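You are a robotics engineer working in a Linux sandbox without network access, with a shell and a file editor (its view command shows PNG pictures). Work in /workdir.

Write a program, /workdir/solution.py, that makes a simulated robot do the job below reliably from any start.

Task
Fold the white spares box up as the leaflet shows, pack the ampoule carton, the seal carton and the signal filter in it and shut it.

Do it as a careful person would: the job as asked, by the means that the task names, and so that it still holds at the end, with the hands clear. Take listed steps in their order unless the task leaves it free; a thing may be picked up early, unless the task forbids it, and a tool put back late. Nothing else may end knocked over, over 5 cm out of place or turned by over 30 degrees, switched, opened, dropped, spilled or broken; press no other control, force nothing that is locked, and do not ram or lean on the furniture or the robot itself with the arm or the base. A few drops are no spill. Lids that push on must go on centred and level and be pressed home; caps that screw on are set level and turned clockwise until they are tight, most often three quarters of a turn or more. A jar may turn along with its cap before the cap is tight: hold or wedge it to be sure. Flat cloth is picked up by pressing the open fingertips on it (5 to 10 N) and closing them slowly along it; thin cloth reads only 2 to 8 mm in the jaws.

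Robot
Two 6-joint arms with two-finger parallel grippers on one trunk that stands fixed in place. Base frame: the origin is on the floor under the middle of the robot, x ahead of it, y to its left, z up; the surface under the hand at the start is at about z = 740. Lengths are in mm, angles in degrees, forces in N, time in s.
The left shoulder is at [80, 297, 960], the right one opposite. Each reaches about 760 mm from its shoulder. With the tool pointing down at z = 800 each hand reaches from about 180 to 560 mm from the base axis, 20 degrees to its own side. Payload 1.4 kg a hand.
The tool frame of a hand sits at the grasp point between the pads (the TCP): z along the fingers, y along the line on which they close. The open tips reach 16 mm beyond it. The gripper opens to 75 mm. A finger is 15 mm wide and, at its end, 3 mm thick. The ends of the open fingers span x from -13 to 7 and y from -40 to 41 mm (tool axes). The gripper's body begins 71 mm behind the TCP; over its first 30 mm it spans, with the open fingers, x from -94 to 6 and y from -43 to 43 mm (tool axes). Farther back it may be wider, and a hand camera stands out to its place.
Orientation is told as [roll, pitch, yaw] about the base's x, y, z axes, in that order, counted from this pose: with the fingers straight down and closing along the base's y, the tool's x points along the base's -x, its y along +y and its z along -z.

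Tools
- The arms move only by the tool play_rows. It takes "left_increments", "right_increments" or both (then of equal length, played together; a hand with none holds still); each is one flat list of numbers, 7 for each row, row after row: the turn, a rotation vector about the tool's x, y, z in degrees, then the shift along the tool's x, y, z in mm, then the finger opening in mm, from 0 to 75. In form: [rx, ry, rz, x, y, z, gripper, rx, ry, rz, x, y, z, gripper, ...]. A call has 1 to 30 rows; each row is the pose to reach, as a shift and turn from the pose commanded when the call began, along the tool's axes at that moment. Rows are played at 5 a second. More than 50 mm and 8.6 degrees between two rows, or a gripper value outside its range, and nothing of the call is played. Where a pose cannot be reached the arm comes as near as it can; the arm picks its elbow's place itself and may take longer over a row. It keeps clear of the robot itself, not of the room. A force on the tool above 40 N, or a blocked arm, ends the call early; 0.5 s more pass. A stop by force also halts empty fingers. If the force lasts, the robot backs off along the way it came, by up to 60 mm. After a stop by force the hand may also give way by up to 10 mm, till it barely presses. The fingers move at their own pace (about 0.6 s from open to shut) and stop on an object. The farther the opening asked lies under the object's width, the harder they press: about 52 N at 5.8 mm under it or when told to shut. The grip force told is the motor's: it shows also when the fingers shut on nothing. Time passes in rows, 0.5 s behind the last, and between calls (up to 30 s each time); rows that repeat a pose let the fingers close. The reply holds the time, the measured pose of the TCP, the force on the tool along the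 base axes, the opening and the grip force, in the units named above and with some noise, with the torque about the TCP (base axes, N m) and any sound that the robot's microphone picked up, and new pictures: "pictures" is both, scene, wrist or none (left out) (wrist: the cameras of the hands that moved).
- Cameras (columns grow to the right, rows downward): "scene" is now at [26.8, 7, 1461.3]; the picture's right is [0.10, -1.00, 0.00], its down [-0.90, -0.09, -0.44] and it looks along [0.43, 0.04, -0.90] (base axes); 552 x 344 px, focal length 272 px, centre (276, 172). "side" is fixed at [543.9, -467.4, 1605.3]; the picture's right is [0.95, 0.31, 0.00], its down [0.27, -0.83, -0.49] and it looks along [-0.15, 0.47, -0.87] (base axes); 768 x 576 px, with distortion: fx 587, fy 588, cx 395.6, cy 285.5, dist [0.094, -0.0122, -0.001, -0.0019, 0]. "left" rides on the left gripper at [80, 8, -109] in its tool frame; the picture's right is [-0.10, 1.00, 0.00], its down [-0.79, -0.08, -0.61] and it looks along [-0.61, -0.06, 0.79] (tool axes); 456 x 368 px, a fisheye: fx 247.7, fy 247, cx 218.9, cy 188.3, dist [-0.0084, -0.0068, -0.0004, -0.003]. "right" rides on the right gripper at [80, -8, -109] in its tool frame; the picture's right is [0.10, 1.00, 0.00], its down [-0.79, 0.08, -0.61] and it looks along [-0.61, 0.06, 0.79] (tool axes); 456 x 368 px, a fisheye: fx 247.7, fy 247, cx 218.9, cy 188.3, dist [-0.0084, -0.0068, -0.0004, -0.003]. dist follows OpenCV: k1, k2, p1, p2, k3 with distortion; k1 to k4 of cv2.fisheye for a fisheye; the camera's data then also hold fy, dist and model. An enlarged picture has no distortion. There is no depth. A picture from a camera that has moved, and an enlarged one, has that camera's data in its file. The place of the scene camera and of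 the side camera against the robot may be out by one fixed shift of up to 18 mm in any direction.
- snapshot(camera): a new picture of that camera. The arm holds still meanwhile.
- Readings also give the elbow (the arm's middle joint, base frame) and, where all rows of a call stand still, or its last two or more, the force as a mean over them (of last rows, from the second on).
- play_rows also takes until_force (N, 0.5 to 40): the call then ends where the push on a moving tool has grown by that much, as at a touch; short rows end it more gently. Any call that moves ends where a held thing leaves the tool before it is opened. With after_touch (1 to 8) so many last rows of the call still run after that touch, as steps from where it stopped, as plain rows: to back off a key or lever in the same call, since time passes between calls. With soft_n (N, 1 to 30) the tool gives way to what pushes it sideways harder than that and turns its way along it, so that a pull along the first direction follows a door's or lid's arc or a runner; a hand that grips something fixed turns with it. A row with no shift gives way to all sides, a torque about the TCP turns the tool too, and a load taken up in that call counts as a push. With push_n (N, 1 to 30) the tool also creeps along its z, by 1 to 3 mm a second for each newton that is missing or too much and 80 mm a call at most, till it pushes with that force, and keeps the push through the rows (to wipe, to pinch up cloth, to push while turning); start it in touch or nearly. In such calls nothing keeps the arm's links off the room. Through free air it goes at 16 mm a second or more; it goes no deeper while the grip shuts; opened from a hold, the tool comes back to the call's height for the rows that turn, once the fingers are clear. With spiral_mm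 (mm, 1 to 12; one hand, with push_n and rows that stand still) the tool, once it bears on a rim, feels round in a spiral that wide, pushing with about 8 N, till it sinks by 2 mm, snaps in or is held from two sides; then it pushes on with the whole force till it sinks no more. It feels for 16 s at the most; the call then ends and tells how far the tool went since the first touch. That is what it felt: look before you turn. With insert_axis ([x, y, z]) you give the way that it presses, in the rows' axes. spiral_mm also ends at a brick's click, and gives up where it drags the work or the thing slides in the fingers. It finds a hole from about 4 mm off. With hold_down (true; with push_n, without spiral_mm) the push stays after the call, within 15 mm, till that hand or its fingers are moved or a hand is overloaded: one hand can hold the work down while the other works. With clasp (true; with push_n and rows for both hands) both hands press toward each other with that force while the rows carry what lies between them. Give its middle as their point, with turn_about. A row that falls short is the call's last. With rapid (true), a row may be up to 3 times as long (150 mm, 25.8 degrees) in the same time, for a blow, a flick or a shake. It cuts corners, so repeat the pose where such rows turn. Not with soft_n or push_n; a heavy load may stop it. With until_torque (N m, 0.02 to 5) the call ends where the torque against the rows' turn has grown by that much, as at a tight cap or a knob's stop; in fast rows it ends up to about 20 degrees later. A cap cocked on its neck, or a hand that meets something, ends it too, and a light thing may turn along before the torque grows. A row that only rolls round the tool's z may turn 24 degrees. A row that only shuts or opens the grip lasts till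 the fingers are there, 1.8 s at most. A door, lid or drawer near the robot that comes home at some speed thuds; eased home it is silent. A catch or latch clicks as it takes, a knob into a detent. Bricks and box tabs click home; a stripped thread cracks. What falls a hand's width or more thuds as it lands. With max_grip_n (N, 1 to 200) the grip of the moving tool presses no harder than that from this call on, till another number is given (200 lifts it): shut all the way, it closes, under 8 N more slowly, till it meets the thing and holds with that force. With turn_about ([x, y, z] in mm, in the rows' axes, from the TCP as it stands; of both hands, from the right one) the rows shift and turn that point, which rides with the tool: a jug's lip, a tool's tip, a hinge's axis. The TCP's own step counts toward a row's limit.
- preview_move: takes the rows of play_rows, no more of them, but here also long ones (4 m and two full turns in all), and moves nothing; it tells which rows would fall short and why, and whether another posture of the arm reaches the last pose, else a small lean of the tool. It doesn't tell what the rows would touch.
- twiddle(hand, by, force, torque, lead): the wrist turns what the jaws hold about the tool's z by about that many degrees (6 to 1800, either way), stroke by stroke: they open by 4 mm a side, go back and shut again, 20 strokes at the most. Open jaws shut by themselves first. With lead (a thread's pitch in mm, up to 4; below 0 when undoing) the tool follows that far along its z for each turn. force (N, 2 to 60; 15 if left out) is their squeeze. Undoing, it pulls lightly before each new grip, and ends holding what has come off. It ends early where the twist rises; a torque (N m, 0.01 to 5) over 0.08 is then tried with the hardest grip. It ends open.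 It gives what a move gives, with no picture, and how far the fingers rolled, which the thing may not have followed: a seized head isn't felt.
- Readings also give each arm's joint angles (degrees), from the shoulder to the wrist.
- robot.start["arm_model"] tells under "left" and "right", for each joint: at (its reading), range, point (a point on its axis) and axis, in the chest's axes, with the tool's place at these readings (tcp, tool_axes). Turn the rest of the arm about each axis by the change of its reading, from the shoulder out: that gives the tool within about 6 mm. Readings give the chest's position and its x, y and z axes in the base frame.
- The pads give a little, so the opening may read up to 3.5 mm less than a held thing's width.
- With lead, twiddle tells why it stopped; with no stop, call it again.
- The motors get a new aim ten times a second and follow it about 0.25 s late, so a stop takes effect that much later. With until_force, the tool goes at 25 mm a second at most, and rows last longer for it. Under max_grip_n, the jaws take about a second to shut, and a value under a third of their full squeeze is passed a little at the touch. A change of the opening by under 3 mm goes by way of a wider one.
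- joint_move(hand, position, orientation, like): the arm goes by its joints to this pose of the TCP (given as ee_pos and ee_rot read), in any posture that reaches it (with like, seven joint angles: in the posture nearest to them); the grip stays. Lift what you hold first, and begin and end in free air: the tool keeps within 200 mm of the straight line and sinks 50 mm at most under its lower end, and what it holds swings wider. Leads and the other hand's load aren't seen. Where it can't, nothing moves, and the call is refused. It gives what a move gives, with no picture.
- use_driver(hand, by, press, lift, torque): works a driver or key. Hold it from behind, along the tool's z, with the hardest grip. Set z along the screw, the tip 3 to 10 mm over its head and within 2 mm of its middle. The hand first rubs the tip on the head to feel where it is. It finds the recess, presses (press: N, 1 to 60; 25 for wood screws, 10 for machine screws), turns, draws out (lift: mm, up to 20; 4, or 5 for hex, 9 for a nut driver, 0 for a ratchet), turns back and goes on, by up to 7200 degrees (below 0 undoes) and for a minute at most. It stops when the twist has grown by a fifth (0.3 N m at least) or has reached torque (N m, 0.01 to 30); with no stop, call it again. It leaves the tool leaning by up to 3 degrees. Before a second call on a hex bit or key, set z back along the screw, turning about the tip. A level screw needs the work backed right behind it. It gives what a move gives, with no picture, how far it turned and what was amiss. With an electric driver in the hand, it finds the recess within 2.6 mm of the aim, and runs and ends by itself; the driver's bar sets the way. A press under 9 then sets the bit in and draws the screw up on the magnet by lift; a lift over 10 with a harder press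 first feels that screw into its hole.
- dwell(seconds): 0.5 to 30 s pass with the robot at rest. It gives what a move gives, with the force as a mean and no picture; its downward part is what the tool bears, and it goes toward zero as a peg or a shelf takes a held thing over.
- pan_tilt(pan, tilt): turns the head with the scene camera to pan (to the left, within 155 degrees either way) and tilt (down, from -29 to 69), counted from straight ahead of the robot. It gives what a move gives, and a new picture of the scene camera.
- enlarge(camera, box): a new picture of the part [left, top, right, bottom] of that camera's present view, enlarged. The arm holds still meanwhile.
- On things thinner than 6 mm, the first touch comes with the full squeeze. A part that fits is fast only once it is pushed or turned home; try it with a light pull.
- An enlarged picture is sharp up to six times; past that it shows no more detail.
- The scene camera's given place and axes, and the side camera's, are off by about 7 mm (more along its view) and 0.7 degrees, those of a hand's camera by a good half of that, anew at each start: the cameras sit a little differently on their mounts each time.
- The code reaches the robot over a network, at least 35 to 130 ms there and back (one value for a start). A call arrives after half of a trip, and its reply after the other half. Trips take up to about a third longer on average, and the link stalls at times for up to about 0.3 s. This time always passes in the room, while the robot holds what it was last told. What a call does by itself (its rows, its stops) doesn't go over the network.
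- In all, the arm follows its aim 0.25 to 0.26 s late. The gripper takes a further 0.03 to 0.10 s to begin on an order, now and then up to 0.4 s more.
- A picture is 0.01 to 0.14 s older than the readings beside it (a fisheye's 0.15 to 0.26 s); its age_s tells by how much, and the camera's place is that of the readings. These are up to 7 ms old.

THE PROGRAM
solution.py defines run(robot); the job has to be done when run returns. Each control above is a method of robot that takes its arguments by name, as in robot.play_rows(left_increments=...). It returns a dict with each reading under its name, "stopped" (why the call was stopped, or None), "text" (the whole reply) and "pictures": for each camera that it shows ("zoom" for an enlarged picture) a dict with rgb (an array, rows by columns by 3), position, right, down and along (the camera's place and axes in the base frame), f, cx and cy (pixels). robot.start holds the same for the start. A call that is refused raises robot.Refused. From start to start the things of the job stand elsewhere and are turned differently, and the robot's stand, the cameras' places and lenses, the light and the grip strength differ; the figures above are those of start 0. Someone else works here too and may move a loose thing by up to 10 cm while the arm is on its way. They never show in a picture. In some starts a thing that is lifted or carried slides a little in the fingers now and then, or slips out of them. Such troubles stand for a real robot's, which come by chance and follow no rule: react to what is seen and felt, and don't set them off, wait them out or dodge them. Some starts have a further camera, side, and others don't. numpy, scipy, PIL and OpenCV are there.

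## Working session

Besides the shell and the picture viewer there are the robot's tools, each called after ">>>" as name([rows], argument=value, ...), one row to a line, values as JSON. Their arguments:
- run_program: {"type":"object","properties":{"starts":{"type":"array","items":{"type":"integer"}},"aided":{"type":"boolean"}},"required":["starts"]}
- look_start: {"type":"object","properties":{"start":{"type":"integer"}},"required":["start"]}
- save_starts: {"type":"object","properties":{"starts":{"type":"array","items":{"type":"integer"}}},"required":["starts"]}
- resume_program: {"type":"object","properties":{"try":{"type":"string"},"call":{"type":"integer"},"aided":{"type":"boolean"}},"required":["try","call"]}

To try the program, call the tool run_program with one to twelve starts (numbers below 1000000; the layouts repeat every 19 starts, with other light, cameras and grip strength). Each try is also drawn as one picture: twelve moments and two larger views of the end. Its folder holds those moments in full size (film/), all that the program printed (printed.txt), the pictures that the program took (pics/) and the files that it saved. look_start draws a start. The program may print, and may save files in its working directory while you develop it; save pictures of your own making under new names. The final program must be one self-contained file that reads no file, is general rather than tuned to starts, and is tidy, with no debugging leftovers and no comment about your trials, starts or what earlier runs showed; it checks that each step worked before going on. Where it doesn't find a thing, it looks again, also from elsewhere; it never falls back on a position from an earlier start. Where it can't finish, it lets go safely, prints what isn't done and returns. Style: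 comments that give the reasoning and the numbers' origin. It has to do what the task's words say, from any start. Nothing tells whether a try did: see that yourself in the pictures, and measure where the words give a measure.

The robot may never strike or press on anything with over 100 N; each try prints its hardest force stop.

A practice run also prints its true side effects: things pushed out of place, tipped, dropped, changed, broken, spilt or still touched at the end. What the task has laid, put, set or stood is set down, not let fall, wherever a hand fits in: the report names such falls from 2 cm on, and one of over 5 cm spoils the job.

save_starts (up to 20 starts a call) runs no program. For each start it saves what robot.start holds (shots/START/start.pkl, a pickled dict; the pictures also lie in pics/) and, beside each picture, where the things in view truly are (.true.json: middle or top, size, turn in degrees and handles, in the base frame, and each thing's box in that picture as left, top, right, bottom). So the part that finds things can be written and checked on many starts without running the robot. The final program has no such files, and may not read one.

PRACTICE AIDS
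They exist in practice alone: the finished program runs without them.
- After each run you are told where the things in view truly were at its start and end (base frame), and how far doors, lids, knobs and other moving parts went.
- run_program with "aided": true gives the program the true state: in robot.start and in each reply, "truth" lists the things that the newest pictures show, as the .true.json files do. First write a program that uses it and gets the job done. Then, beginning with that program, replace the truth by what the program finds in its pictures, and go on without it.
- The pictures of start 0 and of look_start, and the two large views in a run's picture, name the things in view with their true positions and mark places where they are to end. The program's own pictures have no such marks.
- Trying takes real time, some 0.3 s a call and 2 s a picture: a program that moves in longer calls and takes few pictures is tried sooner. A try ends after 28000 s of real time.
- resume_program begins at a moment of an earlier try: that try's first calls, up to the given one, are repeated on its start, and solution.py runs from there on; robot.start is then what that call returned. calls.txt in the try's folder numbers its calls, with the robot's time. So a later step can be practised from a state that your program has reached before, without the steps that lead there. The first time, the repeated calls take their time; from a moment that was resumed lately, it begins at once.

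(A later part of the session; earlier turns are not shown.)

>>> run_program(starts=[39,40,41,42,45,46,47,51,53,54,55,57], aided=true)

```text
start 39: the program ran to its end; ended at 1555 s after 895 calls; force stops 1, the hardest at 40 N; side effects: none; picture: runs/062_start39/film.png
truly, at the start (base frame, mm): white spares box middle [321.0, 76.0, 741.0], turned -28.0 degrees; ampoule carton middle [341.0, -278.0, 750.0], turned 35.0 degrees; white spares box inside top [322.0, 78.0, 743.0], turned -28.0 degrees; seal carton middle [494.0, -209.0, 750.0], turned 174.0 degrees; signal filter middle [476.0, 439.0, 750.0], turned -31.0 degrees; white spares box back wall middle [371.0, 169.0, 741.0], turned to -0.0 degrees (shut 90.0, open 0.0); white spares box left back ear middle [261.0, 228.0, 741.0], turned to 0.0 degrees (shut 90.0, open 0.0); white spares box lid middle [419.0, 258.0, 741.0], turned to 0.0 degrees (shut 90.0, open 0.0); white spares box left lid wing middle [318.0, 315.0, 741.0], turned to 0.0 degrees (shut 90.0, open 0.0); white spares box left side middle [211.0, 136.0, 741.0], turned to 0.0 degrees (shut 90.0, open 0.0); white spares box right back ear middle [482.0, 110.0, 741.0], turned to 0.0 degrees (shut 90.0, open 0.0); white spares box right lid wing middle [522.0, 206.0, 741.0], turned to 0.0 degrees (shut 90.0, open 0.0); white spares box inner wall middle [246.0, -65.0, 741.0], turned to 0.0 degrees (shut 90.0, open 0.0); white spares box right front ear middle [381.0, -78.0, 741.0], turned to -0.0 degrees (shut 90.0, open 0.0); white spares box right side middle [432.0, 17.0, 741.0], turned to 0.0 degrees (shut 90.0, open 0.0); white spares box wall top middle [259.0, -41.0, 741.0], turned to -0.0 degrees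 (shut 90.0, open 0.0)
truly, at the end (base frame, mm): white spares box middle [378.0, -62.0, 741.0], turned -4.0 degrees; ampoule carton middle [399.0, -87.0, 753.0], turned -2.0 degrees; white spares box inside top [378.0, -60.0, 743.0], turned -4.0 degrees; seal carton middle [408.0, -27.0, 753.0], turned 175.0 degrees; signal filter middle [325.0, -50.0, 753.0], turned -93.0 degrees
truly, parts that move: white spares box back wall turns from 90 (shut) to 0 (open) degrees: -0 at the start, -1.9 to 91.4 on the way, 87.5 at the end; white spares box left back ear turns from 90 (shut) to 0 (open) degrees: 0 at the start, -27.8 to 157.4 on the way, 89.4 at the end; white spares box lid turns from 90 (shut) to 0 (open) degrees: 0 at the start, -0.3 to 94.6 on the way, 94.6 at the end; white spares box left lid wing turns from 90 (shut) to 0 (open) degrees: 0 at the start, 0 to 169.8 on the way, 93 at the end; white spares box left side turns from 90 (shut) to 0 (open) degrees: 0 at the start, 0 to 148 on the way, 89.6 at the end; white spares box right back ear turns from 90 (shut) to 0 (open) degrees: 0 at the start, -31.6 to 158 on the way, 89.4 at the end; white spares box right lid wing turns from 90 (shut) to 0 (open) degrees: 0 at the start, 0 to 170.2 on the way, 91.2 at the end; white spares box inner wall turns from 90 (shut) to 0 (open) degrees: 0 at the start, 0 to 111.9 on the way, 97.8 at the end

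start 40: the program ran to its end; ended at 1779 s after 1035 calls; force stops 0; side effects: none; picture: runs/062_start40/film.png
truly, at the start (base frame, mm): white spares box middle [283.0, 9.0, 741.0], turned -16.0 degrees; ampoule carton middle [266.0, -285.0, 750.0], turned -22.0 degrees; white spares box inside top [284.0, 11.0, 743.0], turned -16.0 degrees; seal carton middle [488.0, -267.0, 750.0], turned 60.0 degrees; signal filter middle [237.0, 529.0, 750.0], turned -36.0 degrees; white spares box right front ear middle [374.0, -128.0, 741.0], turned to -0.0 degrees (shut 90.0, open 0.0); white spares box inner wall middle [239.0, -144.0, 741.0], turned to -0.0 degrees (shut 90.0, open 0.0); white spares box wall top middle [247.0, -119.0, 741.0], turned to -0.0 degrees (shut 90.0, open 0.0); white spares box front wall middle [254.0, -92.0, 741.0], turned to -0.0 degrees (shut 90.0, open 0.0); white spares box back wall middle [312.0, 111.0, 741.0], turned to -0.0 degrees (shut 90.0, open 0.0); white spares box right side middle [404.0, -25.0, 741.0], turned to 0.0 degrees (shut 90.0, open 0.0); white spares box lid middle [340.0, 208.0, 741.0], turned to 0.0 degrees (shut 90.0, open 0.0); white spares box left back ear middle [191.0, 145.0, 741.0], turned to 0.0 degrees (shut 90.0, open 0.0); white spares box left lid wing middle [229.0, 242.0, 741.0], turned to 0.0 degrees (shut 90.0, open 0.0); white spares box right back ear middle [433.0, 76.0, 741.0], turned to 0.0 degrees (shut 90.0, open 0.0); white spares box right lid wing middle [451.0, 179.0, 741.0], turned to 0.0 degrees (shut 90.0, open 0.0)
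truly, at the end (base frame, mm): white spares box middle [366.0, -59.0, 741.0], turned -1.0 degrees; ampoule carton middle [387.0, -84.0, 753.0], turned -1.0 degrees; white spares box inside top [366.0, -57.0, 743.0], turned -1.0 degrees; seal carton middle [390.0, -21.0, 753.0], turned -1.0 degrees; signal filter middle [312.0, -48.0, 753.0], turned -91.0 degrees
truly, parts that move: white spares box right front ear turns from 90 (shut) to 0 (open) degrees: -0 at the start, -29.7 to 156.9 on the way, 89.6 at the end; white spares box inner wall turns from 90 (shut) to 0 (open) degrees: -0 at the start, -0 to 108.7 on the way, 97.7 at the end; white spares box wall top turns from 90 (shut) to 0 (open) degrees: -0 at the start, -0.3 to 98.4 on the way, 81.3 at the end; white spares box front wall turns from 90 (shut) to 0 (open) degrees: -0 at the start, -5.7 to 90.6 on the way, 89.5 at the end; white spares box back wall turns from 90 (shut) to 0 (open) degrees: -0 at the start, -2.8 to 91.2 on the way, 87.5 at the end; white spares box right side turns from 90 (shut) to 0 (open) degrees: 0 at the start, 0 to 147.2 on the way, 90.3 at the end; white spares box lid turns from 90 (shut) to 0 (open) degrees: 0 at the start, -0.3 to 94.9 on the way, 94.9 at the end; white spares box left back ear turns from 90 (shut) to 0 (open) degrees: 0 at the start, -28.2 to 157.8 on the way, 89.6 at the end

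start 41: the program ran to its end; ended at 1660 s after 935 calls; force stops 0; side effects: none; picture: runs/062_start41/film.png
truly, at the start (base frame, mm): white spares box middle [276.0, 56.0, 741.0], turned 0.0 degrees; ampoule carton middle [282.0, -290.0, 750.0], turned 163.0 degrees; white spares box inside top [276.0, 58.0, 743.0], turned 0.0 degrees; seal carton middle [264.0, -193.0, 750.0], turned -138.0 degrees; signal filter middle [325.0, 508.0, 750.0], turned 18.0 degrees; white spares box front wall middle [275.0, -50.0, 741.0], turned to -0.0 degrees (shut 90.0, open 0.0); white spares box wall top middle [275.0, -77.0, 741.0], turned to -0.0 degrees (shut 90.0, open 0.0); white spares box inner wall middle [275.0, -104.0, 741.0], turned to -0.0 degrees (shut 90.0, open 0.0); white spares box back wall middle [276.0, 162.0, 741.0], turned to -0.0 degrees (shut 90.0, open 0.0); white spares box left front ear middle [150.0, -51.0, 741.0], turned to -0.0 degrees (shut 90.0, open 0.0); white spares box right front ear middle [401.0, -52.0, 741.0], turned to -0.0 degrees (shut 90.0, open 0.0); white spares box right back ear middle [402.0, 161.0, 741.0], turned to 0.0 degrees (shut 90.0, open 0.0); white spares box lid middle [277.0, 262.0, 741.0], turned to 0.0 degrees (shut 90.0, open 0.0); white spares box left side middle [150.0, 57.0, 741.0], turned to 0.0 degrees (shut 90.0, open 0.0); white spares box right side middle [402.0, 55.0, 741.0], turned to 0.0 degrees (shut 90.0, open 0.0); white spares box left back ear middle [151.0, 162.0, 741.0], turned to 0.0 degrees (shut 90.0, open 0.0)
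truly, at the end (base frame, mm): white spares box middle [438.0, -242.0, 741.0], turned -3.0 degrees; ampoule carton middle [455.0, -263.0, 753.0], turned 177.0 degrees; white spares box inside top [438.0, -240.0, 743.0], turned -3.0 degrees; seal carton middle [457.0, -200.0, 753.0], turned 176.0 degrees; signal filter middle [325.0, 508.0, 750.0], turned 18.0 degrees
truly, parts that move: white spares box front wall turns from 90 (shut) to 0 (open) degrees: -0 at the start, -7.6 to 90.6 on the way, 89.4 at the end; white spares box wall top turns from 90 (shut) to 0 (open) degrees: -0 at the start, -0.3 to 98.5 on the way, 91.9 at the end; white spares box inner wall turns from 90 (shut) to 0 (open) degrees: -0 at the start, -0.1 to 113 on the way, 87.3 at the end; white spares box back wall turns from 90 (shut) to 0 (open) degrees: -0 at the start, -0.9 to 91.3 on the way, 86 at the end; white spares box left front ear turns from 90 (shut) to 0 (open) degrees: -0 at the start, -27.8 to 157.1 on the way, 89.6 at the end; white spares box right front ear turns from 90 (shut) to 0 (open) degrees: -0 at the start, -30.6 to 157.8 on the way, 89.6 at the end; white spares box right back ear turns from 90 (shut) to 0 (open) degrees: 0 at the start, -31.1 to 158.2 on the way, 89.3 at the end; white spares box lid turns from 90 (shut) to 0 (open) degrees: 0 at the start, -0.8 to 79.9 on the way, 79.7 at the end
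FAILED shut Trouble('it did not come out right')

start 42: the program ran to its end; ended at 1362 s after 764 calls; force stops 0; side effects: none; picture: runs/062_start42/film.png
truly, at the start (base frame, mm): white spares box middle [382.0, -148.0, 741.0], turned -15.0 degrees; ampoule carton middle [566.0, -363.0, 750.0], turned 128.0 degrees; white spares box inside top [383.0, -146.0, 743.0], turned -15.0 degrees; seal carton middle [407.0, -439.0, 750.0], turned 127.0 degrees; signal filter middle [346.0, 401.0, 750.0], turned -88.0 degrees; white spares box inner wall middle [340.0, -302.0, 741.0], turned to 0.0 degrees (shut 90.0, open 0.0); white spares box wall top middle [347.0, -276.0, 741.0], turned to -0.0 degrees (shut 90.0, open 0.0); white spares box front wall middle [354.0, -250.0, 741.0], turned to -0.0 degrees (shut 90.0, open 0.0); white spares box left back ear middle [289.0, -13.0, 741.0], turned to 0.0 degrees (shut 90.0, open 0.0); white spares box left lid wing middle [326.0, 85.0, 741.0], turned to 0.0 degrees (shut 90.0, open 0.0); white spares box right front ear middle [475.0, -285.0, 741.0], turned to -0.0 degrees (shut 90.0, open 0.0); white spares box left side middle [261.0, -114.0, 741.0], turned to 0.0 degrees (shut 90.0, open 0.0); white spares box back wall middle [410.0, -46.0, 741.0], turned to -0.0 degrees (shut 90.0, open 0.0); white spares box left front ear middle [233.0, -218.0, 741.0], turned to -0.0 degrees (shut 90.0, open 0.0); white spares box lid middle [437.0, 51.0, 741.0], turned to 0.0 degrees (shut 90.0, open 0.0); white spares box right side middle [503.0, -181.0, 741.0], turned to 0.0 degrees (shut 90.0, open 0.0)
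truly, at the end (base frame, mm): white spares box middle [386.0, -31.0, 741.0], turned 2.0 degrees; ampoule carton middle [406.0, -55.0, 753.0], turned -178.0 degrees; white spares box inside top [386.0, -29.0, 743.0], turned 2.0 degrees; seal carton middle [405.0, 5.0, 753.0], turned -178.0 degrees; signal filter middle [331.0, -26.0, 753.0], turned -89.0 degrees
truly, parts that move: white spares box inner wall turns from 90 (shut) to 0 (open) degrees: 0 at the start, 0 to 106.5 on the way, 98.1 at the end; white spares box wall top turns from 90 (shut) to 0 (open) degrees: -0 at the start, -0.3 to 98.4 on the way, 80.9 at the end; white spares box front wall turns from 90 (shut) to 0 (open) degrees: -0 at the start, -6 to 90.6 on the way, 89.5 at the end; white spares box left back ear turns from 90 (shut) to 0 (open) degrees: 0 at the start, -30.2 to 158.3 on the way, 91.7 at the end; white spares box left lid wing turns from 90 (shut) to 0 (open) degrees: 0 at the start, 0 to 169.1 on the way, 93.8 at the end; white spares box right front ear turns from 90 (shut) to 0 (open) degrees: -0 at the start, -30.9 to 157.7 on the way, 89.6 at the end; white spares box left side turns from 90 (shut) to 0 (open) degrees: 0 at the start, 0 to 148.7 on the way, 89.6 at the end; white spares box back wall turns from 90 (shut) to 0 (open) degrees: -0 at the start, -2.8 to 91.4 on the way, 87.7 at the end

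start 45: the program ran to its end; ended at 1426 s after 769 calls; force stops 1, the hardest at 40 N; side effects: none; picture: runs/062_start45/film.png
truly, at the start (base frame, mm): white spares box middle [303.0, 63.0, 741.0], turned 8.0 degrees; ampoule carton middle [378.0, -218.0, 750.0], turned -76.0 degrees; white spares box inside top [302.0, 65.0, 743.0], turned 8.0 degrees; seal carton middle [467.0, -191.0, 750.0], turned -87.0 degrees; signal filter middle [418.0, 437.0, 750.0], turned 7.0 degrees; white spares box back wall middle [288.0, 168.0, 741.0], turned to -0.0 degrees (shut 90.0, open 0.0); white spares box right back ear middle [413.0, 185.0, 741.0], turned to 0.0 degrees (shut 90.0, open 0.0); white spares box lid middle [274.0, 268.0, 741.0], turned to 0.0 degrees (shut 90.0, open 0.0); white spares box right lid wing middle [388.0, 287.0, 741.0], turned to 0.0 degrees (shut 90.0, open 0.0); white spares box right side middle [427.0, 81.0, 741.0], turned to 0.0 degrees (shut 90.0, open 0.0); white spares box lid flap middle [261.0, 363.0, 741.0], turned to 0.0 degrees (shut 90.0, open 0.0); white spares box left back ear middle [164.0, 150.0, 741.0], turned to 0.0 degrees (shut 90.0, open 0.0); white spares box left lid wing middle [160.0, 255.0, 741.0], turned to 0.0 degrees (shut 90.0, open 0.0); white spares box left side middle [178.0, 46.0, 741.0], turned to 0.0 degrees (shut 90.0, open 0.0); leaflet middle [636.0, 127.0, 873.0], turned -91.0 degrees; white spares box front wall middle [317.0, -41.0, 741.0], turned to -0.0 degrees (shut 90.0, open 0.0)
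truly, at the end (base frame, mm): white spares box middle [366.0, -69.0, 741.0], turned 2.0 degrees; ampoule carton middle [388.0, -91.0, 753.0], turned 2.0 degrees; white spares box inside top [366.0, -68.0, 743.0], turned 2.0 degrees; seal carton middle [386.0, -30.0, 753.0], turned 2.0 degrees; signal filter middle [306.0, -64.0, 753.0], turned -89.0 degrees
truly, parts that move: white spares box back wall turns from 90 (shut) to 0 (open) degrees: -0 at the start, -1.7 to 91 on the way, 87.8 at the end; white spares box right back ear turns from 90 (shut) to 0 (open) degrees: 0 at the start, -22.8 to 157.8 on the way, 91.5 at the end; white spares box lid turns from 90 (shut) to 0 (open) degrees: 0 at the start, -0.2 to 94.6 on the way, 94.6 at the end; white spares box right lid wing turns from 90 (shut) to 0 (open) degrees: 0 at the start, 0 to 167.4 on the way, 89.2 at the end; white spares box right side turns from 90 (shut) to 0 (open) degrees: 0 at the start, 0 to 145.9 on the way, 89.9 at the end; white spares box lid flap turns from 90 (shut) to 0 (open) degrees: 0 at the start, 0 to 116.7 on the way, 85.2 at the end; white spares box left back ear turns from 90 (shut) to 0 (open) degrees: 0 at the start, -24.6 to 157.7 on the way, 91.7 at the end; white spares box left lid wing turns from 90 (shut) to 0 (open) degrees: 0 at the start, 0 to 169.6 on the way, 93.1 at the end

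start 46: the program ran to its end; ended at 1684 s after 1001 calls; force stops 0; side effects: none; picture: runs/062_start46/film.png
truly, at the start (base frame, mm): white spares box middle [378.0, -17.0, 741.0], turned 5.0 degrees; ampoule carton middle [439.0, -276.0, 750.0], turned -4.0 degrees; white spares box inside top [378.0, -15.0, 743.0], turned 5.0 degrees; seal carton middle [300.0, -391.0, 750.0], turned 84.0 degrees; signal filter middle [335.0, 390.0, 750.0], turned 109.0 degrees; white spares box back wall middle [369.0, 89.0, 741.0], turned to -0.0 degrees (shut 90.0, open 0.0); white spares box left back ear middle [244.0, 78.0, 741.0], turned to 0.0 degrees (shut 90.0, open 0.0); white spares box lid middle [360.0, 189.0, 741.0], turned to 0.0 degrees (shut 90.0, open 0.0); white spares box left lid wing middle [245.0, 182.0, 741.0], turned to 0.0 degrees (shut 90.0, open 0.0); white spares box left side middle [252.0, -27.0, 741.0], turned to 0.0 degrees (shut 90.0, open 0.0); white spares box right back ear middle [494.0, 99.0, 741.0], turned to 0.0 degrees (shut 90.0, open 0.0); white spares box right lid wing middle [475.0, 202.0, 741.0], turned to 0.0 degrees (shut 90.0, open 0.0); white spares box lid flap middle [352.0, 285.0, 741.0], turned to 0.0 degrees (shut 90.0, open 0.0); white spares box left front ear middle [262.0, -134.0, 741.0], turned to -0.0 degrees (shut 90.0, open 0.0); white spares box right side middle [503.0, -6.0, 741.0], turned to 0.0 degrees (shut 90.0, open 0.0); white spares box wall top middle [389.0, -149.0, 741.0], turned to -0.0 degrees (shut 90.0, open 0.0)
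truly, at the end (base frame, mm): white spares box middle [353.0, -50.0, 741.0], turned -1.0 degrees; ampoule carton middle [373.0, -74.0, 753.0], turned 0.0 degrees; white spares box inside top [353.0, -49.0, 743.0], turned -1.0 degrees; seal carton middle [377.0, -12.0, 753.0], turned 177.0 degrees; signal filter middle [294.0, -38.0, 753.0], turned 89.0 degrees
truly, parts that move: white spares box back wall turns from 90 (shut) to 0 (open) degrees: -0 at the start, -2.1 to 91.3 on the way, 87.8 at the end; white spares box left back ear turns from 90 (shut) to 0 (open) degrees: 0 at the start, -30.5 to 158.3 on the way, 90.1 at the end; white spares box lid turns from 90 (shut) to 0 (open) degrees: 0 at the start, -0.3 to 94.5 on the way, 94.5 at the end; white spares box left lid wing turns from 90 (shut) to 0 (open) degrees: 0 at the start, 0 to 165.7 on the way, 92 at the end; white spares box left side turns from 90 (shut) to 0 (open) degrees: 0 at the start, 0 to 148.7 on the way, 89.6 at the end; white spares box right back ear turns from 90 (shut) to 0 (open) degrees: 0 at the start, -28.7 to 157.4 on the way, 89.6 at the end; white spares box right lid wing turns from 90 (shut) to 0 (open) degrees: 0 at the start, 0 to 169 on the way, 89.7 at the end; white spares box lid flap turns from 90 (shut) to 0 (open) degrees: 0 at the start, 0 to 118.8 on the way, 85.2 at the end

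start 47: the program ran to its end; ended at 1551 s after 889 calls; force stops 1, the hardest at 40 N; side effects: none; picture: runs/062_start47/film.png
truly, at the start (base frame, mm): white spares box middle [421.0, -63.0, 741.0], turned -18.0 degrees; ampoule carton middle [474.0, -328.0, 750.0], turned -164.0 degrees; white spares box inside top [422.0, -61.0, 743.0], turned -18.0 degrees; seal carton middle [460.0, -421.0, 750.0], turned 178.0 degrees; signal filter middle [467.0, 362.0, 750.0], turned 145.0 degrees; white spares box left back ear middle [334.0, 75.0, 741.0], turned to 0.0 degrees (shut 90.0, open 0.0); white spares box left side middle [301.0, -25.0, 741.0], turned to 0.0 degrees (shut 90.0, open 0.0); white spares box inner wall middle [373.0, -216.0, 741.0], turned to -0.0 degrees (shut 90.0, open 0.0); white spares box wall top middle [381.0, -190.0, 741.0], turned to -0.0 degrees (shut 90.0, open 0.0); white spares box front wall middle [389.0, -164.0, 741.0], turned to -0.0 degrees (shut 90.0, open 0.0); white spares box left lid wing middle [375.0, 171.0, 741.0], turned to 0.0 degrees (shut 90.0, open 0.0); white spares box left front ear middle [269.0, -127.0, 741.0], turned to -0.0 degrees (shut 90.0, open 0.0); white spares box back wall middle [453.0, 38.0, 741.0], turned to -0.0 degrees (shut 90.0, open 0.0); white spares box right front ear middle [508.0, -204.0, 741.0], turned to -0.0 degrees (shut 90.0, open 0.0); white spares box lid middle [484.0, 133.0, 741.0], turned to 0.0 degrees (shut 90.0, open 0.0); white spares box right side middle [541.0, -101.0, 741.0], turned to 0.0 degrees (shut 90.0, open 0.0)
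truly, at the end (base frame, mm): white spares box middle [366.0, 41.0, 741.0], turned 1.0 degrees; ampoule carton middle [392.0, 15.0, 753.0], turned -178.0 degrees; white spares box inside top [366.0, 42.0, 743.0], turned 1.0 degrees; seal carton middle [381.0, 74.0, 753.0], turned -178.0 degrees; signal filter middle [311.0, 48.0, 753.0], turned 91.0 degrees
truly, parts that move: white spares box left back ear turns from 90 (shut) to 0 (open) degrees: 0 at the start, -21.5 to 157.7 on the way, 89.4 at the end; white spares box left side turns from 90 (shut) to 0 (open) degrees: 0 at the start, 0 to 145.3 on the way, 89.6 at the end; white spares box inner wall turns from 90 (shut) to 0 (open) degrees: -0 at the start, -0 to 107.2 on the way, 97.3 at the end; white spares box wall top turns from 90 (shut) to 0 (open) degrees: -0 at the start, -0.2 to 98 on the way, 81.8 at the end; white spares box front wall turns from 90 (shut) to 0 (open) degrees: -0 at the start, -4.2 to 90.8 on the way, 89.5 at the end; white spares box left lid wing turns from 90 (shut) to 0 (open) degrees: 0 at the start, 0 to 168.8 on the way, 92.9 at the end; white spares box left front ear turns from 90 (shut) to 0 (open) degrees: -0 at the start, -21.1 to 157.4 on the way, 89.6 at the end; white spares box back wall turns from 90 (shut) to 0 (open) degrees: -0 at the start, -2.3 to 91.4 on the way, 87.8 at the end

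start 51: the program ran to its end; ended at 1462 s after 809 calls; force stops 0; side effects: none; picture: runs/062_start51/film.png
truly, at the start (base frame, mm): white spares box middle [441.0, 20.0, 741.0], turned 15.0 degrees; ampoule carton middle [335.0, -294.0, 750.0], turned -99.0 degrees; white spares box inside top [441.0, 22.0, 743.0], turned 15.0 degrees; seal carton middle [606.0, -199.0, 750.0], turned -99.0 degrees; signal filter middle [473.0, 406.0, 750.0], turned 112.0 degrees; white spares box left back ear middle [293.0, 89.0, 741.0], turned to 0.0 degrees (shut 90.0, open 0.0); white spares box left lid wing middle [276.0, 192.0, 741.0], turned to 0.0 degrees (shut 90.0, open 0.0); white spares box back wall middle [414.0, 122.0, 741.0], turned to -0.0 degrees (shut 90.0, open 0.0); white spares box lid middle [388.0, 219.0, 741.0], turned to 0.0 degrees (shut 90.0, open 0.0); white spares box left side middle [320.0, -13.0, 741.0], turned to 0.0 degrees (shut 90.0, open 0.0); white spares box left front ear middle [348.0, -116.0, 741.0], turned to -0.0 degrees (shut 90.0, open 0.0); white spares box lid flap middle [363.0, 312.0, 741.0], turned to 0.0 degrees (shut 90.0, open 0.0); white spares box right back ear middle [535.0, 154.0, 741.0], turned to 0.0 degrees (shut 90.0, open 0.0); white spares box right lid wing middle [499.0, 252.0, 741.0], turned to 0.0 degrees (shut 90.0, open 0.0); white spares box wall top middle [476.0, -109.0, 741.0], turned to -0.0 degrees (shut 90.0, open 0.0); white spares box inner wall middle [483.0, -135.0, 741.0], turned to -0.0 degrees (shut 90.0, open 0.0)
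truly, at the end (base frame, mm): white spares box middle [456.0, 30.0, 741.0], turned 2.0 degrees; ampoule carton middle [478.0, 8.0, 753.0], turned 2.0 degrees; white spares box inside top [456.0, 32.0, 743.0], turned 2.0 degrees; seal carton middle [477.0, 70.0, 753.0], turned 2.0 degrees; signal filter middle [398.0, 40.0, 753.0], turned 92.0 degrees
truly, parts that move: white spares box left back ear turns from 90 (shut) to 0 (open) degrees: 0 at the start, -27.8 to 157.7 on the way, 90.1 at the end; white spares box left lid wing turns from 90 (shut) to 0 (open) degrees: 0 at the start, 0 to 167 on the way, 92.8 at the end; white spares box back wall turns from 90 (shut) to 0 (open) degrees: -0 at the start, -2.9 to 91.2 on the way, 87.6 at the end; white spares box lid turns from 90 (shut) to 0 (open) degrees: 0 at the start, -0.3 to 94.9 on the way, 94.9 at the end; white spares box left side turns from 90 (shut) to 0 (open) degrees: 0 at the start, 0 to 148 on the way, 89.9 at the end; white spares box left front ear turns from 90 (shut) to 0 (open) degrees: -0 at the start, -27.8 to 157.9 on the way, 89.6 at the end; white spares box lid flap turns from 90 (shut) to 0 (open) degrees: 0 at the start, 0 to 119.3 on the way, 84.9 at the end; white spares box right back ear turns from 90 (shut) to 0 (open) degrees: 0 at the start, -30.6 to 157.8 on the way, 90 at the end

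start 53: the program ran to its end; ended at 1845 s after 1099 calls; force stops 1, the hardest at 40 N; side effects: none; picture: runs/062_start53/film.png
truly, at the start (base frame, mm): white spares box middle [334.0, -111.0, 741.0], turned 21.0 degrees; ampoule carton middle [431.0, -394.0, 750.0], turned 133.0 degrees; white spares box inside top [334.0, -109.0, 743.0], turned 21.0 degrees; seal carton middle [548.0, -324.0, 750.0], turned -176.0 degrees; signal filter middle [471.0, 377.0, 750.0], turned 148.0 degrees; white spares box lid middle [259.0, 82.0, 741.0], turned to -0.0 degrees (shut 90.0, open 0.0); white spares box back wall middle [296.0, -12.0, 741.0], turned to -0.0 degrees (shut 90.0, open 0.0); white spares box left lid wing middle [151.0, 42.0, 741.0], turned to 0.0 degrees (shut 90.0, open 0.0); white spares box left back ear middle [179.0, -58.0, 741.0], turned to 0.0 degrees (shut 90.0, open 0.0); white spares box right lid wing middle [366.0, 126.0, 741.0], turned to 0.0 degrees (shut 90.0, open 0.0); white spares box right back ear middle [413.0, 33.0, 741.0], turned to 0.0 degrees (shut 90.0, open 0.0); white spares box lid flap middle [224.0, 171.0, 741.0], turned to 0.0 degrees (shut 90.0, open 0.0); white spares box left side middle [217.0, -156.0, 741.0], turned to 0.0 degrees (shut 90.0, open 0.0); white spares box right side middle [451.0, -65.0, 741.0], turned to 0.0 degrees (shut 90.0, open 0.0); white spares box front wall middle [373.0, -209.0, 741.0], turned to -0.0 degrees (shut 90.0, open 0.0); white spares box left front ear middle [256.0, -256.0, 741.0], turned to -0.0 degrees (shut 90.0, open 0.0)
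truly, at the end (base frame, mm): white spares box middle [365.0, -43.0, 741.0], turned 1.0 degrees; ampoule carton middle [388.0, -67.0, 753.0], turned -178.0 degrees; white spares box inside top [365.0, -41.0, 743.0], turned 1.0 degrees; seal carton middle [386.0, -2.0, 753.0], turned -179.0 degrees; signal filter middle [309.0, -36.0, 753.0], turned 91.0 degrees
truly, parts that move: white spares box lid turns from 90 (shut) to 0 (open) degrees: -0 at the start, -0.2 to 94.3 on the way, 94.3 at the end; white spares box back wall turns from 90 (shut) to 0 (open) degrees: -0 at the start, -1.8 to 91.2 on the way, 87.5 at the end; white spares box left lid wing turns from 90 (shut) to 0 (open) degrees: 0 at the start, 0 to 167.1 on the way, 91.8 at the end; white spares box left back ear turns from 90 (shut) to 0 (open) degrees: 0 at the start, -19.3 to 158.5 on the way, 89.5 at the end; white spares box right lid wing turns from 90 (shut) to 0 (open) degrees: 0 at the start, 0 to 166.6 on the way, 88.8 at the end; white spares box right back ear turns from 90 (shut) to 0 (open) degrees: 0 at the start, -16.3 to 157.1 on the way, 89.4 at the end; white spares box lid flap turns from 90 (shut) to 0 (open) degrees: 0 at the start, 0 to 110 on the way, 85.4 at the end; white spares box left side turns from 90 (shut) to 0 (open) degrees: 0 at the start, 0 to 144.5 on the way, 89.5 at the end

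start 54: the program ran to its end; ended at 2714 s after 1352 calls; force stops 4, the hardest at 40 N; side effects: none; picture: runs/062_start54/film.png
truly, at the start (base frame, mm): white spares box middle [379.0, -60.0, 741.0], turned -2.0 degrees; ampoule carton middle [331.0, -437.0, 750.0], turned -107.0 degrees; white spares box inside top [379.0, -58.0, 743.0], turned -2.0 degrees; seal carton middle [614.0, -366.0, 750.0], turned -179.0 degrees; signal filter middle [469.0, 313.0, 750.0], turned 12.0 degrees; white spares box left back ear middle [257.0, 50.0, 741.0], turned to 0.0 degrees (shut 90.0, open 0.0); white spares box left side middle [253.0, -55.0, 741.0], turned to 0.0 degrees (shut 90.0, open 0.0); white spares box back wall middle [383.0, 46.0, 741.0], turned to -0.0 degrees (shut 90.0, open 0.0); white spares box left lid wing middle [271.0, 154.0, 741.0], turned to 0.0 degrees (shut 90.0, open 0.0); white spares box lid middle [386.0, 147.0, 741.0], turned to 0.0 degrees (shut 90.0, open 0.0); white spares box inner wall middle [374.0, -219.0, 741.0], turned to -0.0 degrees (shut 90.0, open 0.0); white spares box wall top middle [374.0, -193.0, 741.0], turned to -0.0 degrees (shut 90.0, open 0.0); white spares box left front ear middle [250.0, -163.0, 741.0], turned to -0.0 degrees (shut 90.0, open 0.0); white spares box front wall middle [375.0, -165.0, 741.0], turned to -0.0 degrees (shut 90.0, open 0.0); white spares box right back ear middle [508.0, 41.0, 741.0], turned to 0.0 degrees (shut 90.0, open 0.0); white spares box lid flap middle [389.0, 243.0, 741.0], turned to 0.0 degrees (shut 90.0, open 0.0)
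truly, at the end (base frame, mm): white spares box middle [353.0, -86.0, 741.0], turned 0.0 degrees; ampoule carton middle [375.0, -109.0, 753.0], turned 0.0 degrees; white spares box inside top [353.0, -84.0, 743.0], turned 0.0 degrees; seal carton middle [374.0, -48.0, 753.0], turned -179.0 degrees; signal filter middle [296.0, -81.0, 753.0], turned -90.0 degrees
truly, parts that move: white spares box left back ear turns from 90 (shut) to 0 (open) degrees: 0 at the start, -28.7 to 158.4 on the way, 92.4 at the end; white spares box left side turns from 90 (shut) to 0 (open) degrees: 0 at the start, 0 to 148.2 on the way, 89.6 at the end; white spares box back wall turns from 90 (shut) to 0 (open) degrees: -0 at the start, -1.5 to 91 on the way, 87.8 at the end; white spares box left lid wing turns from 90 (shut) to 0 (open) degrees: 0 at the start, 0 to 167.5 on the way, 93.4 at the end; white spares box lid turns from 90 (shut) to 0 (open) degrees: 0 at the start, -0.2 to 94 on the way, 94 at the end; white spares box inner wall turns from 90 (shut) to 0 (open) degrees: -0 at the start, -0.1 to 108.1 on the way, 98.2 at the end; white spares box wall top turns from 90 (shut) to 0 (open) degrees: -0 at the start, -0.2 to 98.4 on the way, 80.9 at the end; white spares box left front ear turns from 90 (shut) to 0 (open) degrees: -0 at the start, -28.1 to 157.5 on the way, 89.6 at the end

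start 55: the program ran to its end; ended at 1323 s after 748 calls; force stops 0; side effects: signal filter was let fall 5 cm into its place; picture: runs/062_start55/film.png
truly, at the start (base frame, mm): white spares box middle [435.0, 0.0, 741.0], turned 29.0 degrees; ampoule carton middle [316.0, -247.0, 750.0], turned 4.0 degrees; white spares box inside top [434.0, 2.0, 743.0], turned 29.0 degrees; seal carton middle [496.0, -255.0, 750.0], turned 134.0 degrees; signal filter middle [554.0, 396.0, 750.0], turned -78.0 degrees; white spares box lid middle [336.0, 181.0, 741.0], turned to 0.0 degrees (shut 90.0, open 0.0); white spares box left front ear middle [377.0, -154.0, 741.0], turned to -0.0 degrees (shut 90.0, open 0.0); white spares box left side middle [325.0, -60.0, 741.0], turned to 0.0 degrees (shut 90.0, open 0.0); white spares box left lid wing middle [233.0, 128.0, 741.0], turned to 0.0 degrees (shut 90.0, open 0.0); white spares box back wall middle [384.0, 93.0, 741.0], turned to -0.0 degrees (shut 90.0, open 0.0); white spares box left back ear middle [274.0, 32.0, 741.0], turned to 0.0 degrees (shut 90.0, open 0.0); white spares box lid flap middle [289.0, 265.0, 741.0], turned to 0.0 degrees (shut 90.0, open 0.0); white spares box right lid wing middle [435.0, 239.0, 741.0], turned to 0.0 degrees (shut 90.0, open 0.0); white spares box front wall middle [486.0, -92.0, 741.0], turned to -0.0 degrees (shut 90.0, open 0.0); white spares box wall top middle [499.0, -116.0, 741.0], turned to -0.0 degrees (shut 90.0, open 0.0); white spares box right back ear middle [494.0, 153.0, 741.0], turned to 0.0 degrees (shut 90.0, open 0.0)
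truly, at the end (base frame, mm): white spares box middle [375.0, -98.0, 741.0], turned -1.0 degrees; ampoule carton middle [398.0, -120.0, 753.0], turned 0.0 degrees; white spares box inside top [375.0, -96.0, 743.0], turned -1.0 degrees; seal carton middle [398.0, -60.0, 753.0], turned 180.0 degrees; signal filter middle [517.0, 378.0, 755.0], turned -106.0 degrees
truly, parts that move: white spares box lid turns from 90 (shut) to 0 (open) degrees: 0 at the start, -0.3 to 27.4 on the way, 17.9 at the end; white spares box left front ear turns from 90 (shut) to 0 (open) degrees: -0 at the start, -24.8 to 157.2 on the way, 89.6 at the end; white spares box left side turns from 90 (shut) to 0 (open) degrees: 0 at the start, 0 to 146.7 on the way, 89.4 at the end; white spares box left lid wing turns from 90 (shut) to 0 (open) degrees: 0 at the start, 0 to 165.4 on the way, 92.5 at the end; white spares box back wall turns from 90 (shut) to 0 (open) degrees: -0 at the start, -0.3 to 90.5 on the way, 43.8 at the end; white spares box left back ear turns from 90 (shut) to 0 (open) degrees: 0 at the start, -25.2 to 158.2 on the way, 90.7 at the end; white spares box lid flap turns from 90 (shut) to 0 (open) degrees: 0 at the start, 0 to 115.6 on the way, 61 at the end; white spares box right lid wing turns from 90 (shut) to 0 (open) degrees: 0 at the start, 0 to 166.6 on the way, 88.8 at the end
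FAILED pack Trouble('the signal filter was not found')

start 57: the program ran to its end; ended at 1797 s after 1047 calls; force stops 2, the hardest at 40 N; side effects: none; picture: runs/062_start57/film.png
truly, at the start (base frame, mm): white spares box middle [404.0, 127.0, 741.0], turned -171.0 degrees; ampoule carton middle [305.0, -240.0, 750.0], turned 169.0 degrees; white spares box inside top [404.0, 125.0, 743.0], turned -171.0 degrees; seal carton middle [448.0, -326.0, 750.0], turned 103.0 degrees; signal filter middle [331.0, 407.0, 750.0], turned -118.0 degrees; white spares box right lid wing middle [320.0, -97.0, 741.0], turned to 0.0 degrees (shut 90.0, open 0.0); white spares box right side middle [279.0, 108.0, 741.0], turned to 0.0 degrees (shut 90.0, open 0.0); white spares box right front ear middle [264.0, 214.0, 741.0], turned to -0.0 degrees (shut 90.0, open 0.0); white spares box right back ear middle [295.0, 4.0, 741.0], turned to 0.0 degrees (shut 90.0, open 0.0); white spares box front wall middle [388.0, 231.0, 741.0], turned to -0.0 degrees (shut 90.0, open 0.0); white spares box wall top middle [384.0, 259.0, 741.0], turned to -0.0 degrees (shut 90.0, open 0.0); white spares box lid middle [434.0, -77.0, 741.0], turned to 0.0 degrees (shut 90.0, open 0.0); white spares box inner wall middle [380.0, 285.0, 741.0], turned to 0.0 degrees (shut 90.0, open 0.0); white spares box back wall middle [419.0, 22.0, 741.0], turned to -0.0 degrees (shut 90.0, open 0.0); white spares box lid flap middle [448.0, -172.0, 741.0], turned to 0.0 degrees (shut 90.0, open 0.0); white spares box left side middle [528.0, 145.0, 741.0], turned to 0.0 degrees (shut 90.0, open 0.0)
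truly, at the end (base frame, mm): white spares box middle [350.0, 55.0, 741.0], turned -180.0 degrees; ampoule carton middle [372.0, 18.0, 753.0], turned -179.0 degrees; white spares box inside top [350.0, 54.0, 743.0], turned -180.0 degrees; seal carton middle [375.0, 81.0, 753.0], turned -179.0 degrees; signal filter middle [294.0, 54.0, 753.0], turned 91.0 degrees
truly, parts that move: white spares box right lid wing turns from 90 (shut) to 0 (open) degrees: 0 at the start, 0 to 168.5 on the way, 93.2 at the end; white spares box right side turns from 90 (shut) to 0 (open) degrees: 0 at the start, 0 to 148.6 on the way, 89.5 at the end; white spares box right front ear turns from 90 (shut) to 0 (open) degrees: -0 at the start, -29.6 to 157.4 on the way, 89.6 at the end; white spares box right back ear turns from 90 (shut) to 0 (open) degrees: 0 at the start, -30.2 to 158 on the way, 89.6 at the end; white spares box front wall turns from 90 (shut) to 0 (open) degrees: -0 at the start, -5.1 to 90.6 on the way, 89.5 at the end; white spares box wall top turns from 90 (shut) to 0 (open) degrees: -0 at the start, -0.3 to 98.4 on the way, 81.4 at the end; white spares box lid turns from 90 (shut) to 0 (open) degrees: 0 at the start, -0.2 to 93.9 on the way, 93.9 at the end; white spares box inner wall turns from 90 (shut) to 0 (open) degrees: 0 at the start, -0.1 to 107.5 on the way, 97.6 at the end
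```

```bash
cd /workdir; ./sm 62
```

```text
39: prepare@0#0 raise_sid@168#114 t t t t t turn_ears@661#403 roll_fron@825#478 crease_li@910#536 raise_bac@1205#709 pack@1256#735 [signal filter not where put] shut@1341#791 [flap did not go in] end@1515#887 END t1542 fe-=90 fe+=90 fw=90 top=81 iw=98 fl=85 | 378 -62 741 y-4 t0
40: prepare@0#0 [signal filter not where] raise_sid@177#125 t t t t t t t turn_ears@783#474 roll_fron@946#548 crease_li@1028#605 t [left hand stopped on way] raise_bac@1504#886 pack@1556#912 [signal filter not where put] shut@1646#974 end@1741#1027 END t1767 fe-=90 fw=90 top=81 iw=98 fl=85 | 366 -59 741 y-1 t0
41: prepare@0#0 raise_sid@167#118 turn_ears@570#333 roll_fron@737#408 crease_li@831#474 raise_bac@1139#663 pack@1211#703 shut@1270#743 END t1648 s-=89 fe-=90 fe+=90 be-=89 fw=89 top=92 iw=87 lid=80 w-=94 w+=93 fl=89 | 438 -242 741 y-3 t0
42: prepare@0#0 raise_sid@132#92 t turn_ears@520#301 roll_fron@685#376 crease_li@740#418 raise_bac@995#569 pack@1046#595 [signal filter not where put] shut@1145#658 [flap did not go in] end@1323#756 END t1350 fe-=90 fw=90 top=81 | 386 -31 741 y2 t0
45: prepare@0#0 [ampoule carton missed] raise_sid@195#130 t turn_ears@569#319 roll_fron@742#394 crease_li@801#437 raise_bac@1080#598 pack@1208#660 shut@1290#710 end@1386#761 END t1412 fe-=90 fw=90 top=80 iw=99 fl=85 | 366 -69 741 y2 t0
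46: prepare@0#0 raise_sid@146#103 t t t t turn_ears@756#472 roll_fron@919#547 crease_li@980#594 raise_bac@1317#803 pack@1391#843 [signal filter not where put] shut@1476#899 [flap did not go in] end@1645#993 END t1672 fe-=90 fw=90 top=81 iw=98 | 353 -50 741 y-1 t0
47: prepare@0#0 raise_sid@145#103 turn_ears@637#363 roll_fron@795#438 crease_li@875#495 raise_bac@1168#678 pack@1218#704 [signal filter not where put] shut@1302#760 [flap did not go in] end@1512#881 END t1539 be-=89 | 366 41 741 y1 t0
51: prepare@0#0 raise_sid@190#121 t t turn_ears@526#312 roll_fron@678#374 crease_li@737#417 raise_bac@1053#598 pack@1182#660 shut@1265#710 end@1422#801 END t1450  | 456 30 741 y2 t0
53: prepare@0#0 raise_sid@159#110 t t t t t t t turn_ears@685#428 roll_fron@862#515 crease_li@942#572 t raise_bac@1478#900 pack@1553#940 [signal filter not where put] shut@1638#996 [flap did not go in] end@1807#1091 END t1833 fe-=90 fw=90 top=81 | 365 -43 741 y1 t0
54: prepare@0#0 raise_sid@137#92 t t t t t t turn_ears@1770#837 roll_fron@1935#914 crease_li@2019#970 raise_bac@2389#1185 pack@2464#1225 [right hand stopped on way] shut@2582#1296 end@2673#1343 END t2698 fe-=90 fe+=90 fw=90 top=81 iw=98 fl=86 | 353 -86 741 y0 t0
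55: prepare@0#0 raise_sid@173#114 turn_ears@451#259 roll_fron@627#334 crease_li@712#391 raise_bac@1081#604 pack@1162#644 [signal filter slipped out] END t1311 fe-=90 fe+=90 fw=90 top=80 iw=99 fl=61 | 375 -98 741 y-1 t0
57: prepare@0#0 raise_sid@166#114 t t t t turn_ears@616#376 roll_fron@762#438 crease_li@841#494 t raise_bac@1292#773 pack@1436#851 [right hand stopped on way] shut@1555#925 [flap did not go in] end@1754#1038 END t1780 fe+=90 fw=90 top=81 iw=98 fl=86 | 350 55 741 y-180 t0
```

```bash
cd /workdir; for s in 39 42 46 47 53 57 51; do echo == $s; ./lv 62/$s 'MARK shut' 60 | grep -v -e '^swing' -e '^ clamp' -e resync| sed -e 's/be[-+]=[0-9]* //g' -e 's/fw=[0-9]* //g' | grep -A1 -B2 -e TROUBLE | cut -c1-150; done; echo; ./lv 62/41 'MARK pack' 22; echo;  ./lv 62/55 'MARK pack' 30
```

```text
== 39
tuck r t1392 [ 2.4 -64.6 70.1] F [ -2.8 -14.1 9.5] g 40.9 0.0 bw=91 lid=73 fl=90 | 381 -68 741 y-4 t0
 look72 134/234 84/112 214/250 [381.5 -78.8 -0.1] y-3.9 bw=90 lid=86 fl=47 TRUE bw=91 lid=84 fl=50 | 380 -70 741 y-4 t0
TROUBLE the flap did not go in bw=91 lid=84 fl=50 | 380 -70 741 y-4 t0
 look73 392/488 [380.9 -79.3 -0.2] y-3.9 bw=52 lid=50 fl=42? TRUE | 380 -72 741 y-4 t0
== 42
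tuck r t1197 [ 1.4 -64.7 72.6] F [ -2.4 -14.1 9.1] g 40.6 0.1 bw=91 lid=73 fl=89 | 395 -51 742 y-2 t0
 look58 105/156 84/98 199/255 [395.7 -66.9 1.2] y-3.1 bw=89 lid=86 fl=53 TRUE bw=91 lid=83 fl=56 | 395 -53 741 y-3 t0
TROUBLE the flap did not go in bw=91 lid=83 fl=56 | 395 -53 741 y-3 t0
 look59 523/633 [386.6 -64.1 -0.1] y-0.2 bw=38 lid=36 fl=54 TRUE | 387 -49 741 y0 t0
== 46
tuck r t1527 [ 4.2 -66.7 75.6] F [ -2.3 -15.7 10.8] g 40.5 0.0 bw=91 lid=74 fl=83 | 358 -65 741 y-1 t0
 look85 88/157 55/103 198/253 [373. -53.9 1.3] y-1.3 bw=90 lid=78 fl=62 TRUE bw=91 lid=77 fl=63 | 355 -67 741 y-1 t0
TROUBLE the flap did not go in bw=91 lid=77 fl=63 | 355 -67 741 y-1 t0
 look86 348/440 [370.2 -61.7 -0.1] y-1.6 bw=51 lid=44 fl=66? TRUE | 354 -69 741 y-2 t0
== 47
tuck r t1354 [ 2.5 -62.7 68.2] F [ -2.9 -12.9 8.5] g 39.9 0.0 bw=91 lid=73 fl=95 | 384 -50 743 y0 t1
 look69 123/146 83/107 219/250 [387.4 -66.6 1.3] y-1.1 bw=90 lid=84 fl=57 TRUE bw=91 lid=82 fl=59 | 383 -57 741 y-1 t0
TROUBLE the flap did not go in bw=91 lid=82 fl=59 | 383 -57 741 y-1 t0
 look70 592/611 [383.5 -50.7 -0.3] y-0.4 bw=33 lid=42 fl=46 TRUE fl=48 | 379 -39 741 y0 t0
== 53
tuck r t1689 [ 5.2 -65. 74.7] F [ -2.4 -15.3 10.5] g 40.6 0.0 bw=91 lid=76 fl=72 | 373 -68 741 y-2 t0
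 look97 177/231 35/156 219/248 [376.7 -60.7 0.5] y-1.4 bw=88 lid=90 fl=35? TRUE bw=89 lid=86 fl=44 | 372 -63 741 y-2 t0
TROUBLE the flap did not go in bw=89 lid=86 fl=44 | 372 -63 741 y-2 t0
 look98 557/595 [368. -62.8 -0.2] y1.2 bw=34 lid=41 fl=48 TRUE fl=49 | 366 -62 741 y1 t0
== 57
tuck l t1609 [ -2.4 -65.6 76.6] F [ 1.5 -11.3 10.1] g 40.6 0.1 bw=91 lid=76 fl=72 | 343 36 741 y180 t0
 look86 119/146 85/119 195/253 [356.5 23.3 1.4] y178.9 bw=88 lid=85 fl=49 TRUE bw=88 lid=84 fl=52 | 342 33 741 y179 t0
TROUBLE the flap did not go in bw=88 lid=84 fl=52 | 342 33 741 y179 t0
 look87 499/582 [355.3 27.1 -0.4] y177.7 bw=31 lid=51 fl=65 TRUE lid=42 fl=66 | 339 32 741 y178 t0
== 51

MARK pack 703 1211.7
 item ampoule carton [ 457.4 -400.8] 87.0 t1228 ('TRUE', [462.0, -402.0, 750.0], 90.0, 0)
 item ampoule carton [ 454.8 -406.1] 90.0 t1232 ('TRUE', [462.0, -402.0, 750.0], 90.0, 0)
grip ampoule carton r t1238 [ 96.3 -327.4 3.4] F [ 0.5 -0.5 1.6] g 46.7 27.9 be-=92 be+=90 fw=90 bw=44 fl=65 | 364 -77 741 y-1 t0
down ampoule carton r t1242 [ 24.4 -24.2 6. ] F [-0.2 -0.4 -0.4] g 46.7 27.9 be-=92 be+=90 fw=90 bw=44 lid=17 | 364 -77 741 y-1 t0
 item ampoule carton [ 386.9 -103.2] 179.0 t1246 ('TRUE', [387.0, -102.0, 753.0], 179.0, 0)
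 item seal carton [ 358.4 -371. ] 2.0 t1249 ('TRUE', [363.0, -372.0, 750.0], 180.0, 0)
 item seal carton [ 359. -374.1] 179.0 t1253 ('TRUE', [363.0, -372.0, 750.0], 180.0, 0)
grip seal carton r t1258 [ 1.4 -296. 2.9] F [ 0.6 -0.1 0.8] g 40.8 27.1 be-=92 be+=90 fw=90 bw=44 fl=65 | 364 -77 741 y-1 t0
down seal carton r t1263 [21.7 36. 3.7] F [-0.9 -1.7 1.4] g 40.8 26.9 be-=92 be+=90 fw=90 bw=44 lid=17 | 364 -77 741 y-1 t0
 item seal carton [386. -42.1] 1.0 t1266 ('TRUE', [386.0, -41.0, 753.0], 180.0, 0)
 item signal filter [ 388.5 -107.6] 2.0 t1270 ('TRUE', [325.0, 508.0, 750.0], 18.0, 0)
 item ampoule carton [ 384.5 -102.6] 1.0 t1270 ('TRUE', [387.0, -102.0, 753.0], 179.0, 0)
 item seal carton [383.2 -41.5] 0.0 t1270 ('TRUE', [386.0, -41.0, 753.0], 180.0, 0)
 item signal filter [ 388.9 -106.9] 2.0 t1270 ('TRUE', [325.0, 508.0, 750.0], 18.0, 0)
MARK shut 743 1270.1
 look63 87/214 39/68 563/669 [361.5 -74.5 0.6] y-0.4 fw=90 bw=43 lid=19 fl=64 be-=93 be+=87 TRUE be-=92 be+=86 fw=90 bw=44 lid=17 | 364 -77 741 y0 t0
clamped l t1302 [-1.8 23.8 33.4] F [-0.7 1.8 1. ] g 74.8 0.1 be-=100 be+=100 fw=90 bw=91 lid=63 fl=65 | 364 -71 741 y-1 t0
 look64 129/181 63/95 207/261 [359.5 -71.4 0.6] y-0.8 fw=90 bw=90 lid=64 fl=65 be-=93 be+=87 TRUE be-=99 be+=99 fw=90 bw=91 lid=63 fl=65 | 364 -71 741 y-1 t0
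swing r t1310 [ -0.1 -86.5 99.8] F [-1.1 -0.6 1.9] g 74.7 0.1 be-=96 be+=96 fw=90 bw=91 lid=64 fl=65 | 363 -71 741 y-1 t0
swing r t1311 [ -0.4 -72.9 94.8] F [ 3.1 -3.7 -2. ] g 74.7 0.1 be-=95 be+=95 fw=90 bw=91 lid=64 fl=80 | 363 -71 741 y-1 t0
swing r t1313 [ 0.5 -60.1 93.5] F [ -0.9 -15.1 4.2] g 70.9 0.7 be-=96 be+=96 fw=90 bw=91 lid=61 fl=110 | 363 -74 741 y0 t0

MARK pack 644 1162.2
 item ampoule carton [ 353.8 -370.5] 3.0 t1180 ('TRUE', [360.0, -391.0, 750.0], 0.0, 0)
 item ampoule carton [ 322.6 -304.7] 178.0 t1184 ('TRUE', [328.0, -323.0, 750.0], 0.0, 0)
 item ampoule carton [ 324.3 -305.2] 179.0 t1187 ('TRUE', [328.0, -323.0, 750.0], 0.0, 0)
grip ampoule carton r t1192 [ -40.4 -225.5 3.7] F [ 0.3 -0.3 -0.6] g 46.6 27.0 be-=91 be+=90 fw=90 bw=44 | 374 -100 741 y-2 t0
down ampoule carton r t1196 [ 24.5 -23.6 6.9] F [0.8 0.6 2.6] g 46.6 27.0 be-=91 be+=90 fw=90 bw=44 lid=18 | 374 -100 741 y-2 t0
 item ampoule carton [ 396.3 -105.4] 179.0 t1200 ('TRUE', [397.0, -122.0, 753.0], -1.0, 0)
 item seal carton [ 451. -368.7] 3.0 t1203 ('TRUE', [459.0, -389.0, 750.0], -180.0, 0)
 item seal carton [ 455.3 -372.5] 179.0 t1208 ('TRUE', [459.0, -389.0, 750.0], -180.0, 0)
grip seal carton r t1213 [ 94.1 -288.3 2.7] F [1.5 0.8 1. ] g 40.7 26.9 be-=91 be+=90 fw=90 bw=44 | 374 -100 741 y-2 t0
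down seal carton r t1218 [22.7 35.7 6.4] F [-1.2 -1.7 2.4] g 40.7 26.9 be-=91 be+=90 fw=90 bw=44 lid=18 | 374 -100 741 y-2 t0
 item seal carton [397.2 -43.2] 179.0 t1222 ('TRUE', [398.0, -60.0, 753.0], 180.0, 0)
 item signal filter [553.8 412.2] 104.0 t1226 ('TRUE', [554.0, 396.0, 750.0], -78.0, 0)
 item signal filter [554.1 406.7] 104.0 t1230 ('TRUE', [554.0, 396.0, 750.0], -78.0, 0)
grip signal filter l t1236 [166.8 492.6 1.9] F [-2. -0.4 1.9] g 29.7 27.7 be+=86 fw=90 bw=44 lid=18 fl=61 | 375 -98 741 y-1 t0
 > play_rows stopped in row 8 (left hand): the held thing left the tool; the commanded pose is now the measured one
TROUBLE the signal filter slipped out be-=91 be+=86 fw=90 bw=44 | 375 -98 741 y-1 t0
 resync left [ 3.2 -1.8 6.2]
 resync right [-1. 0.9 3.9]
 look57 560/637 [373. -81.2 -0.3] y-0.9 fw=91 bw=42 lid=21 fl=60 be-=92 be+=87 TRUE fw=90 fl=61 | 375 -98 741 y-1 t0
call last):
 File "solution.py", line 1408, in bring
 self.transfer(name, places())
 ~~~~~~~~~~~~~^^^^^^^^^^^^^^^^
 File "solution.py", line 1392, in transfer
 raise Trouble('the %s slipped out' % name)
<run_path>.Trouble: the signal filter slipped out

During handling of the above exception, another exception occurred:
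```

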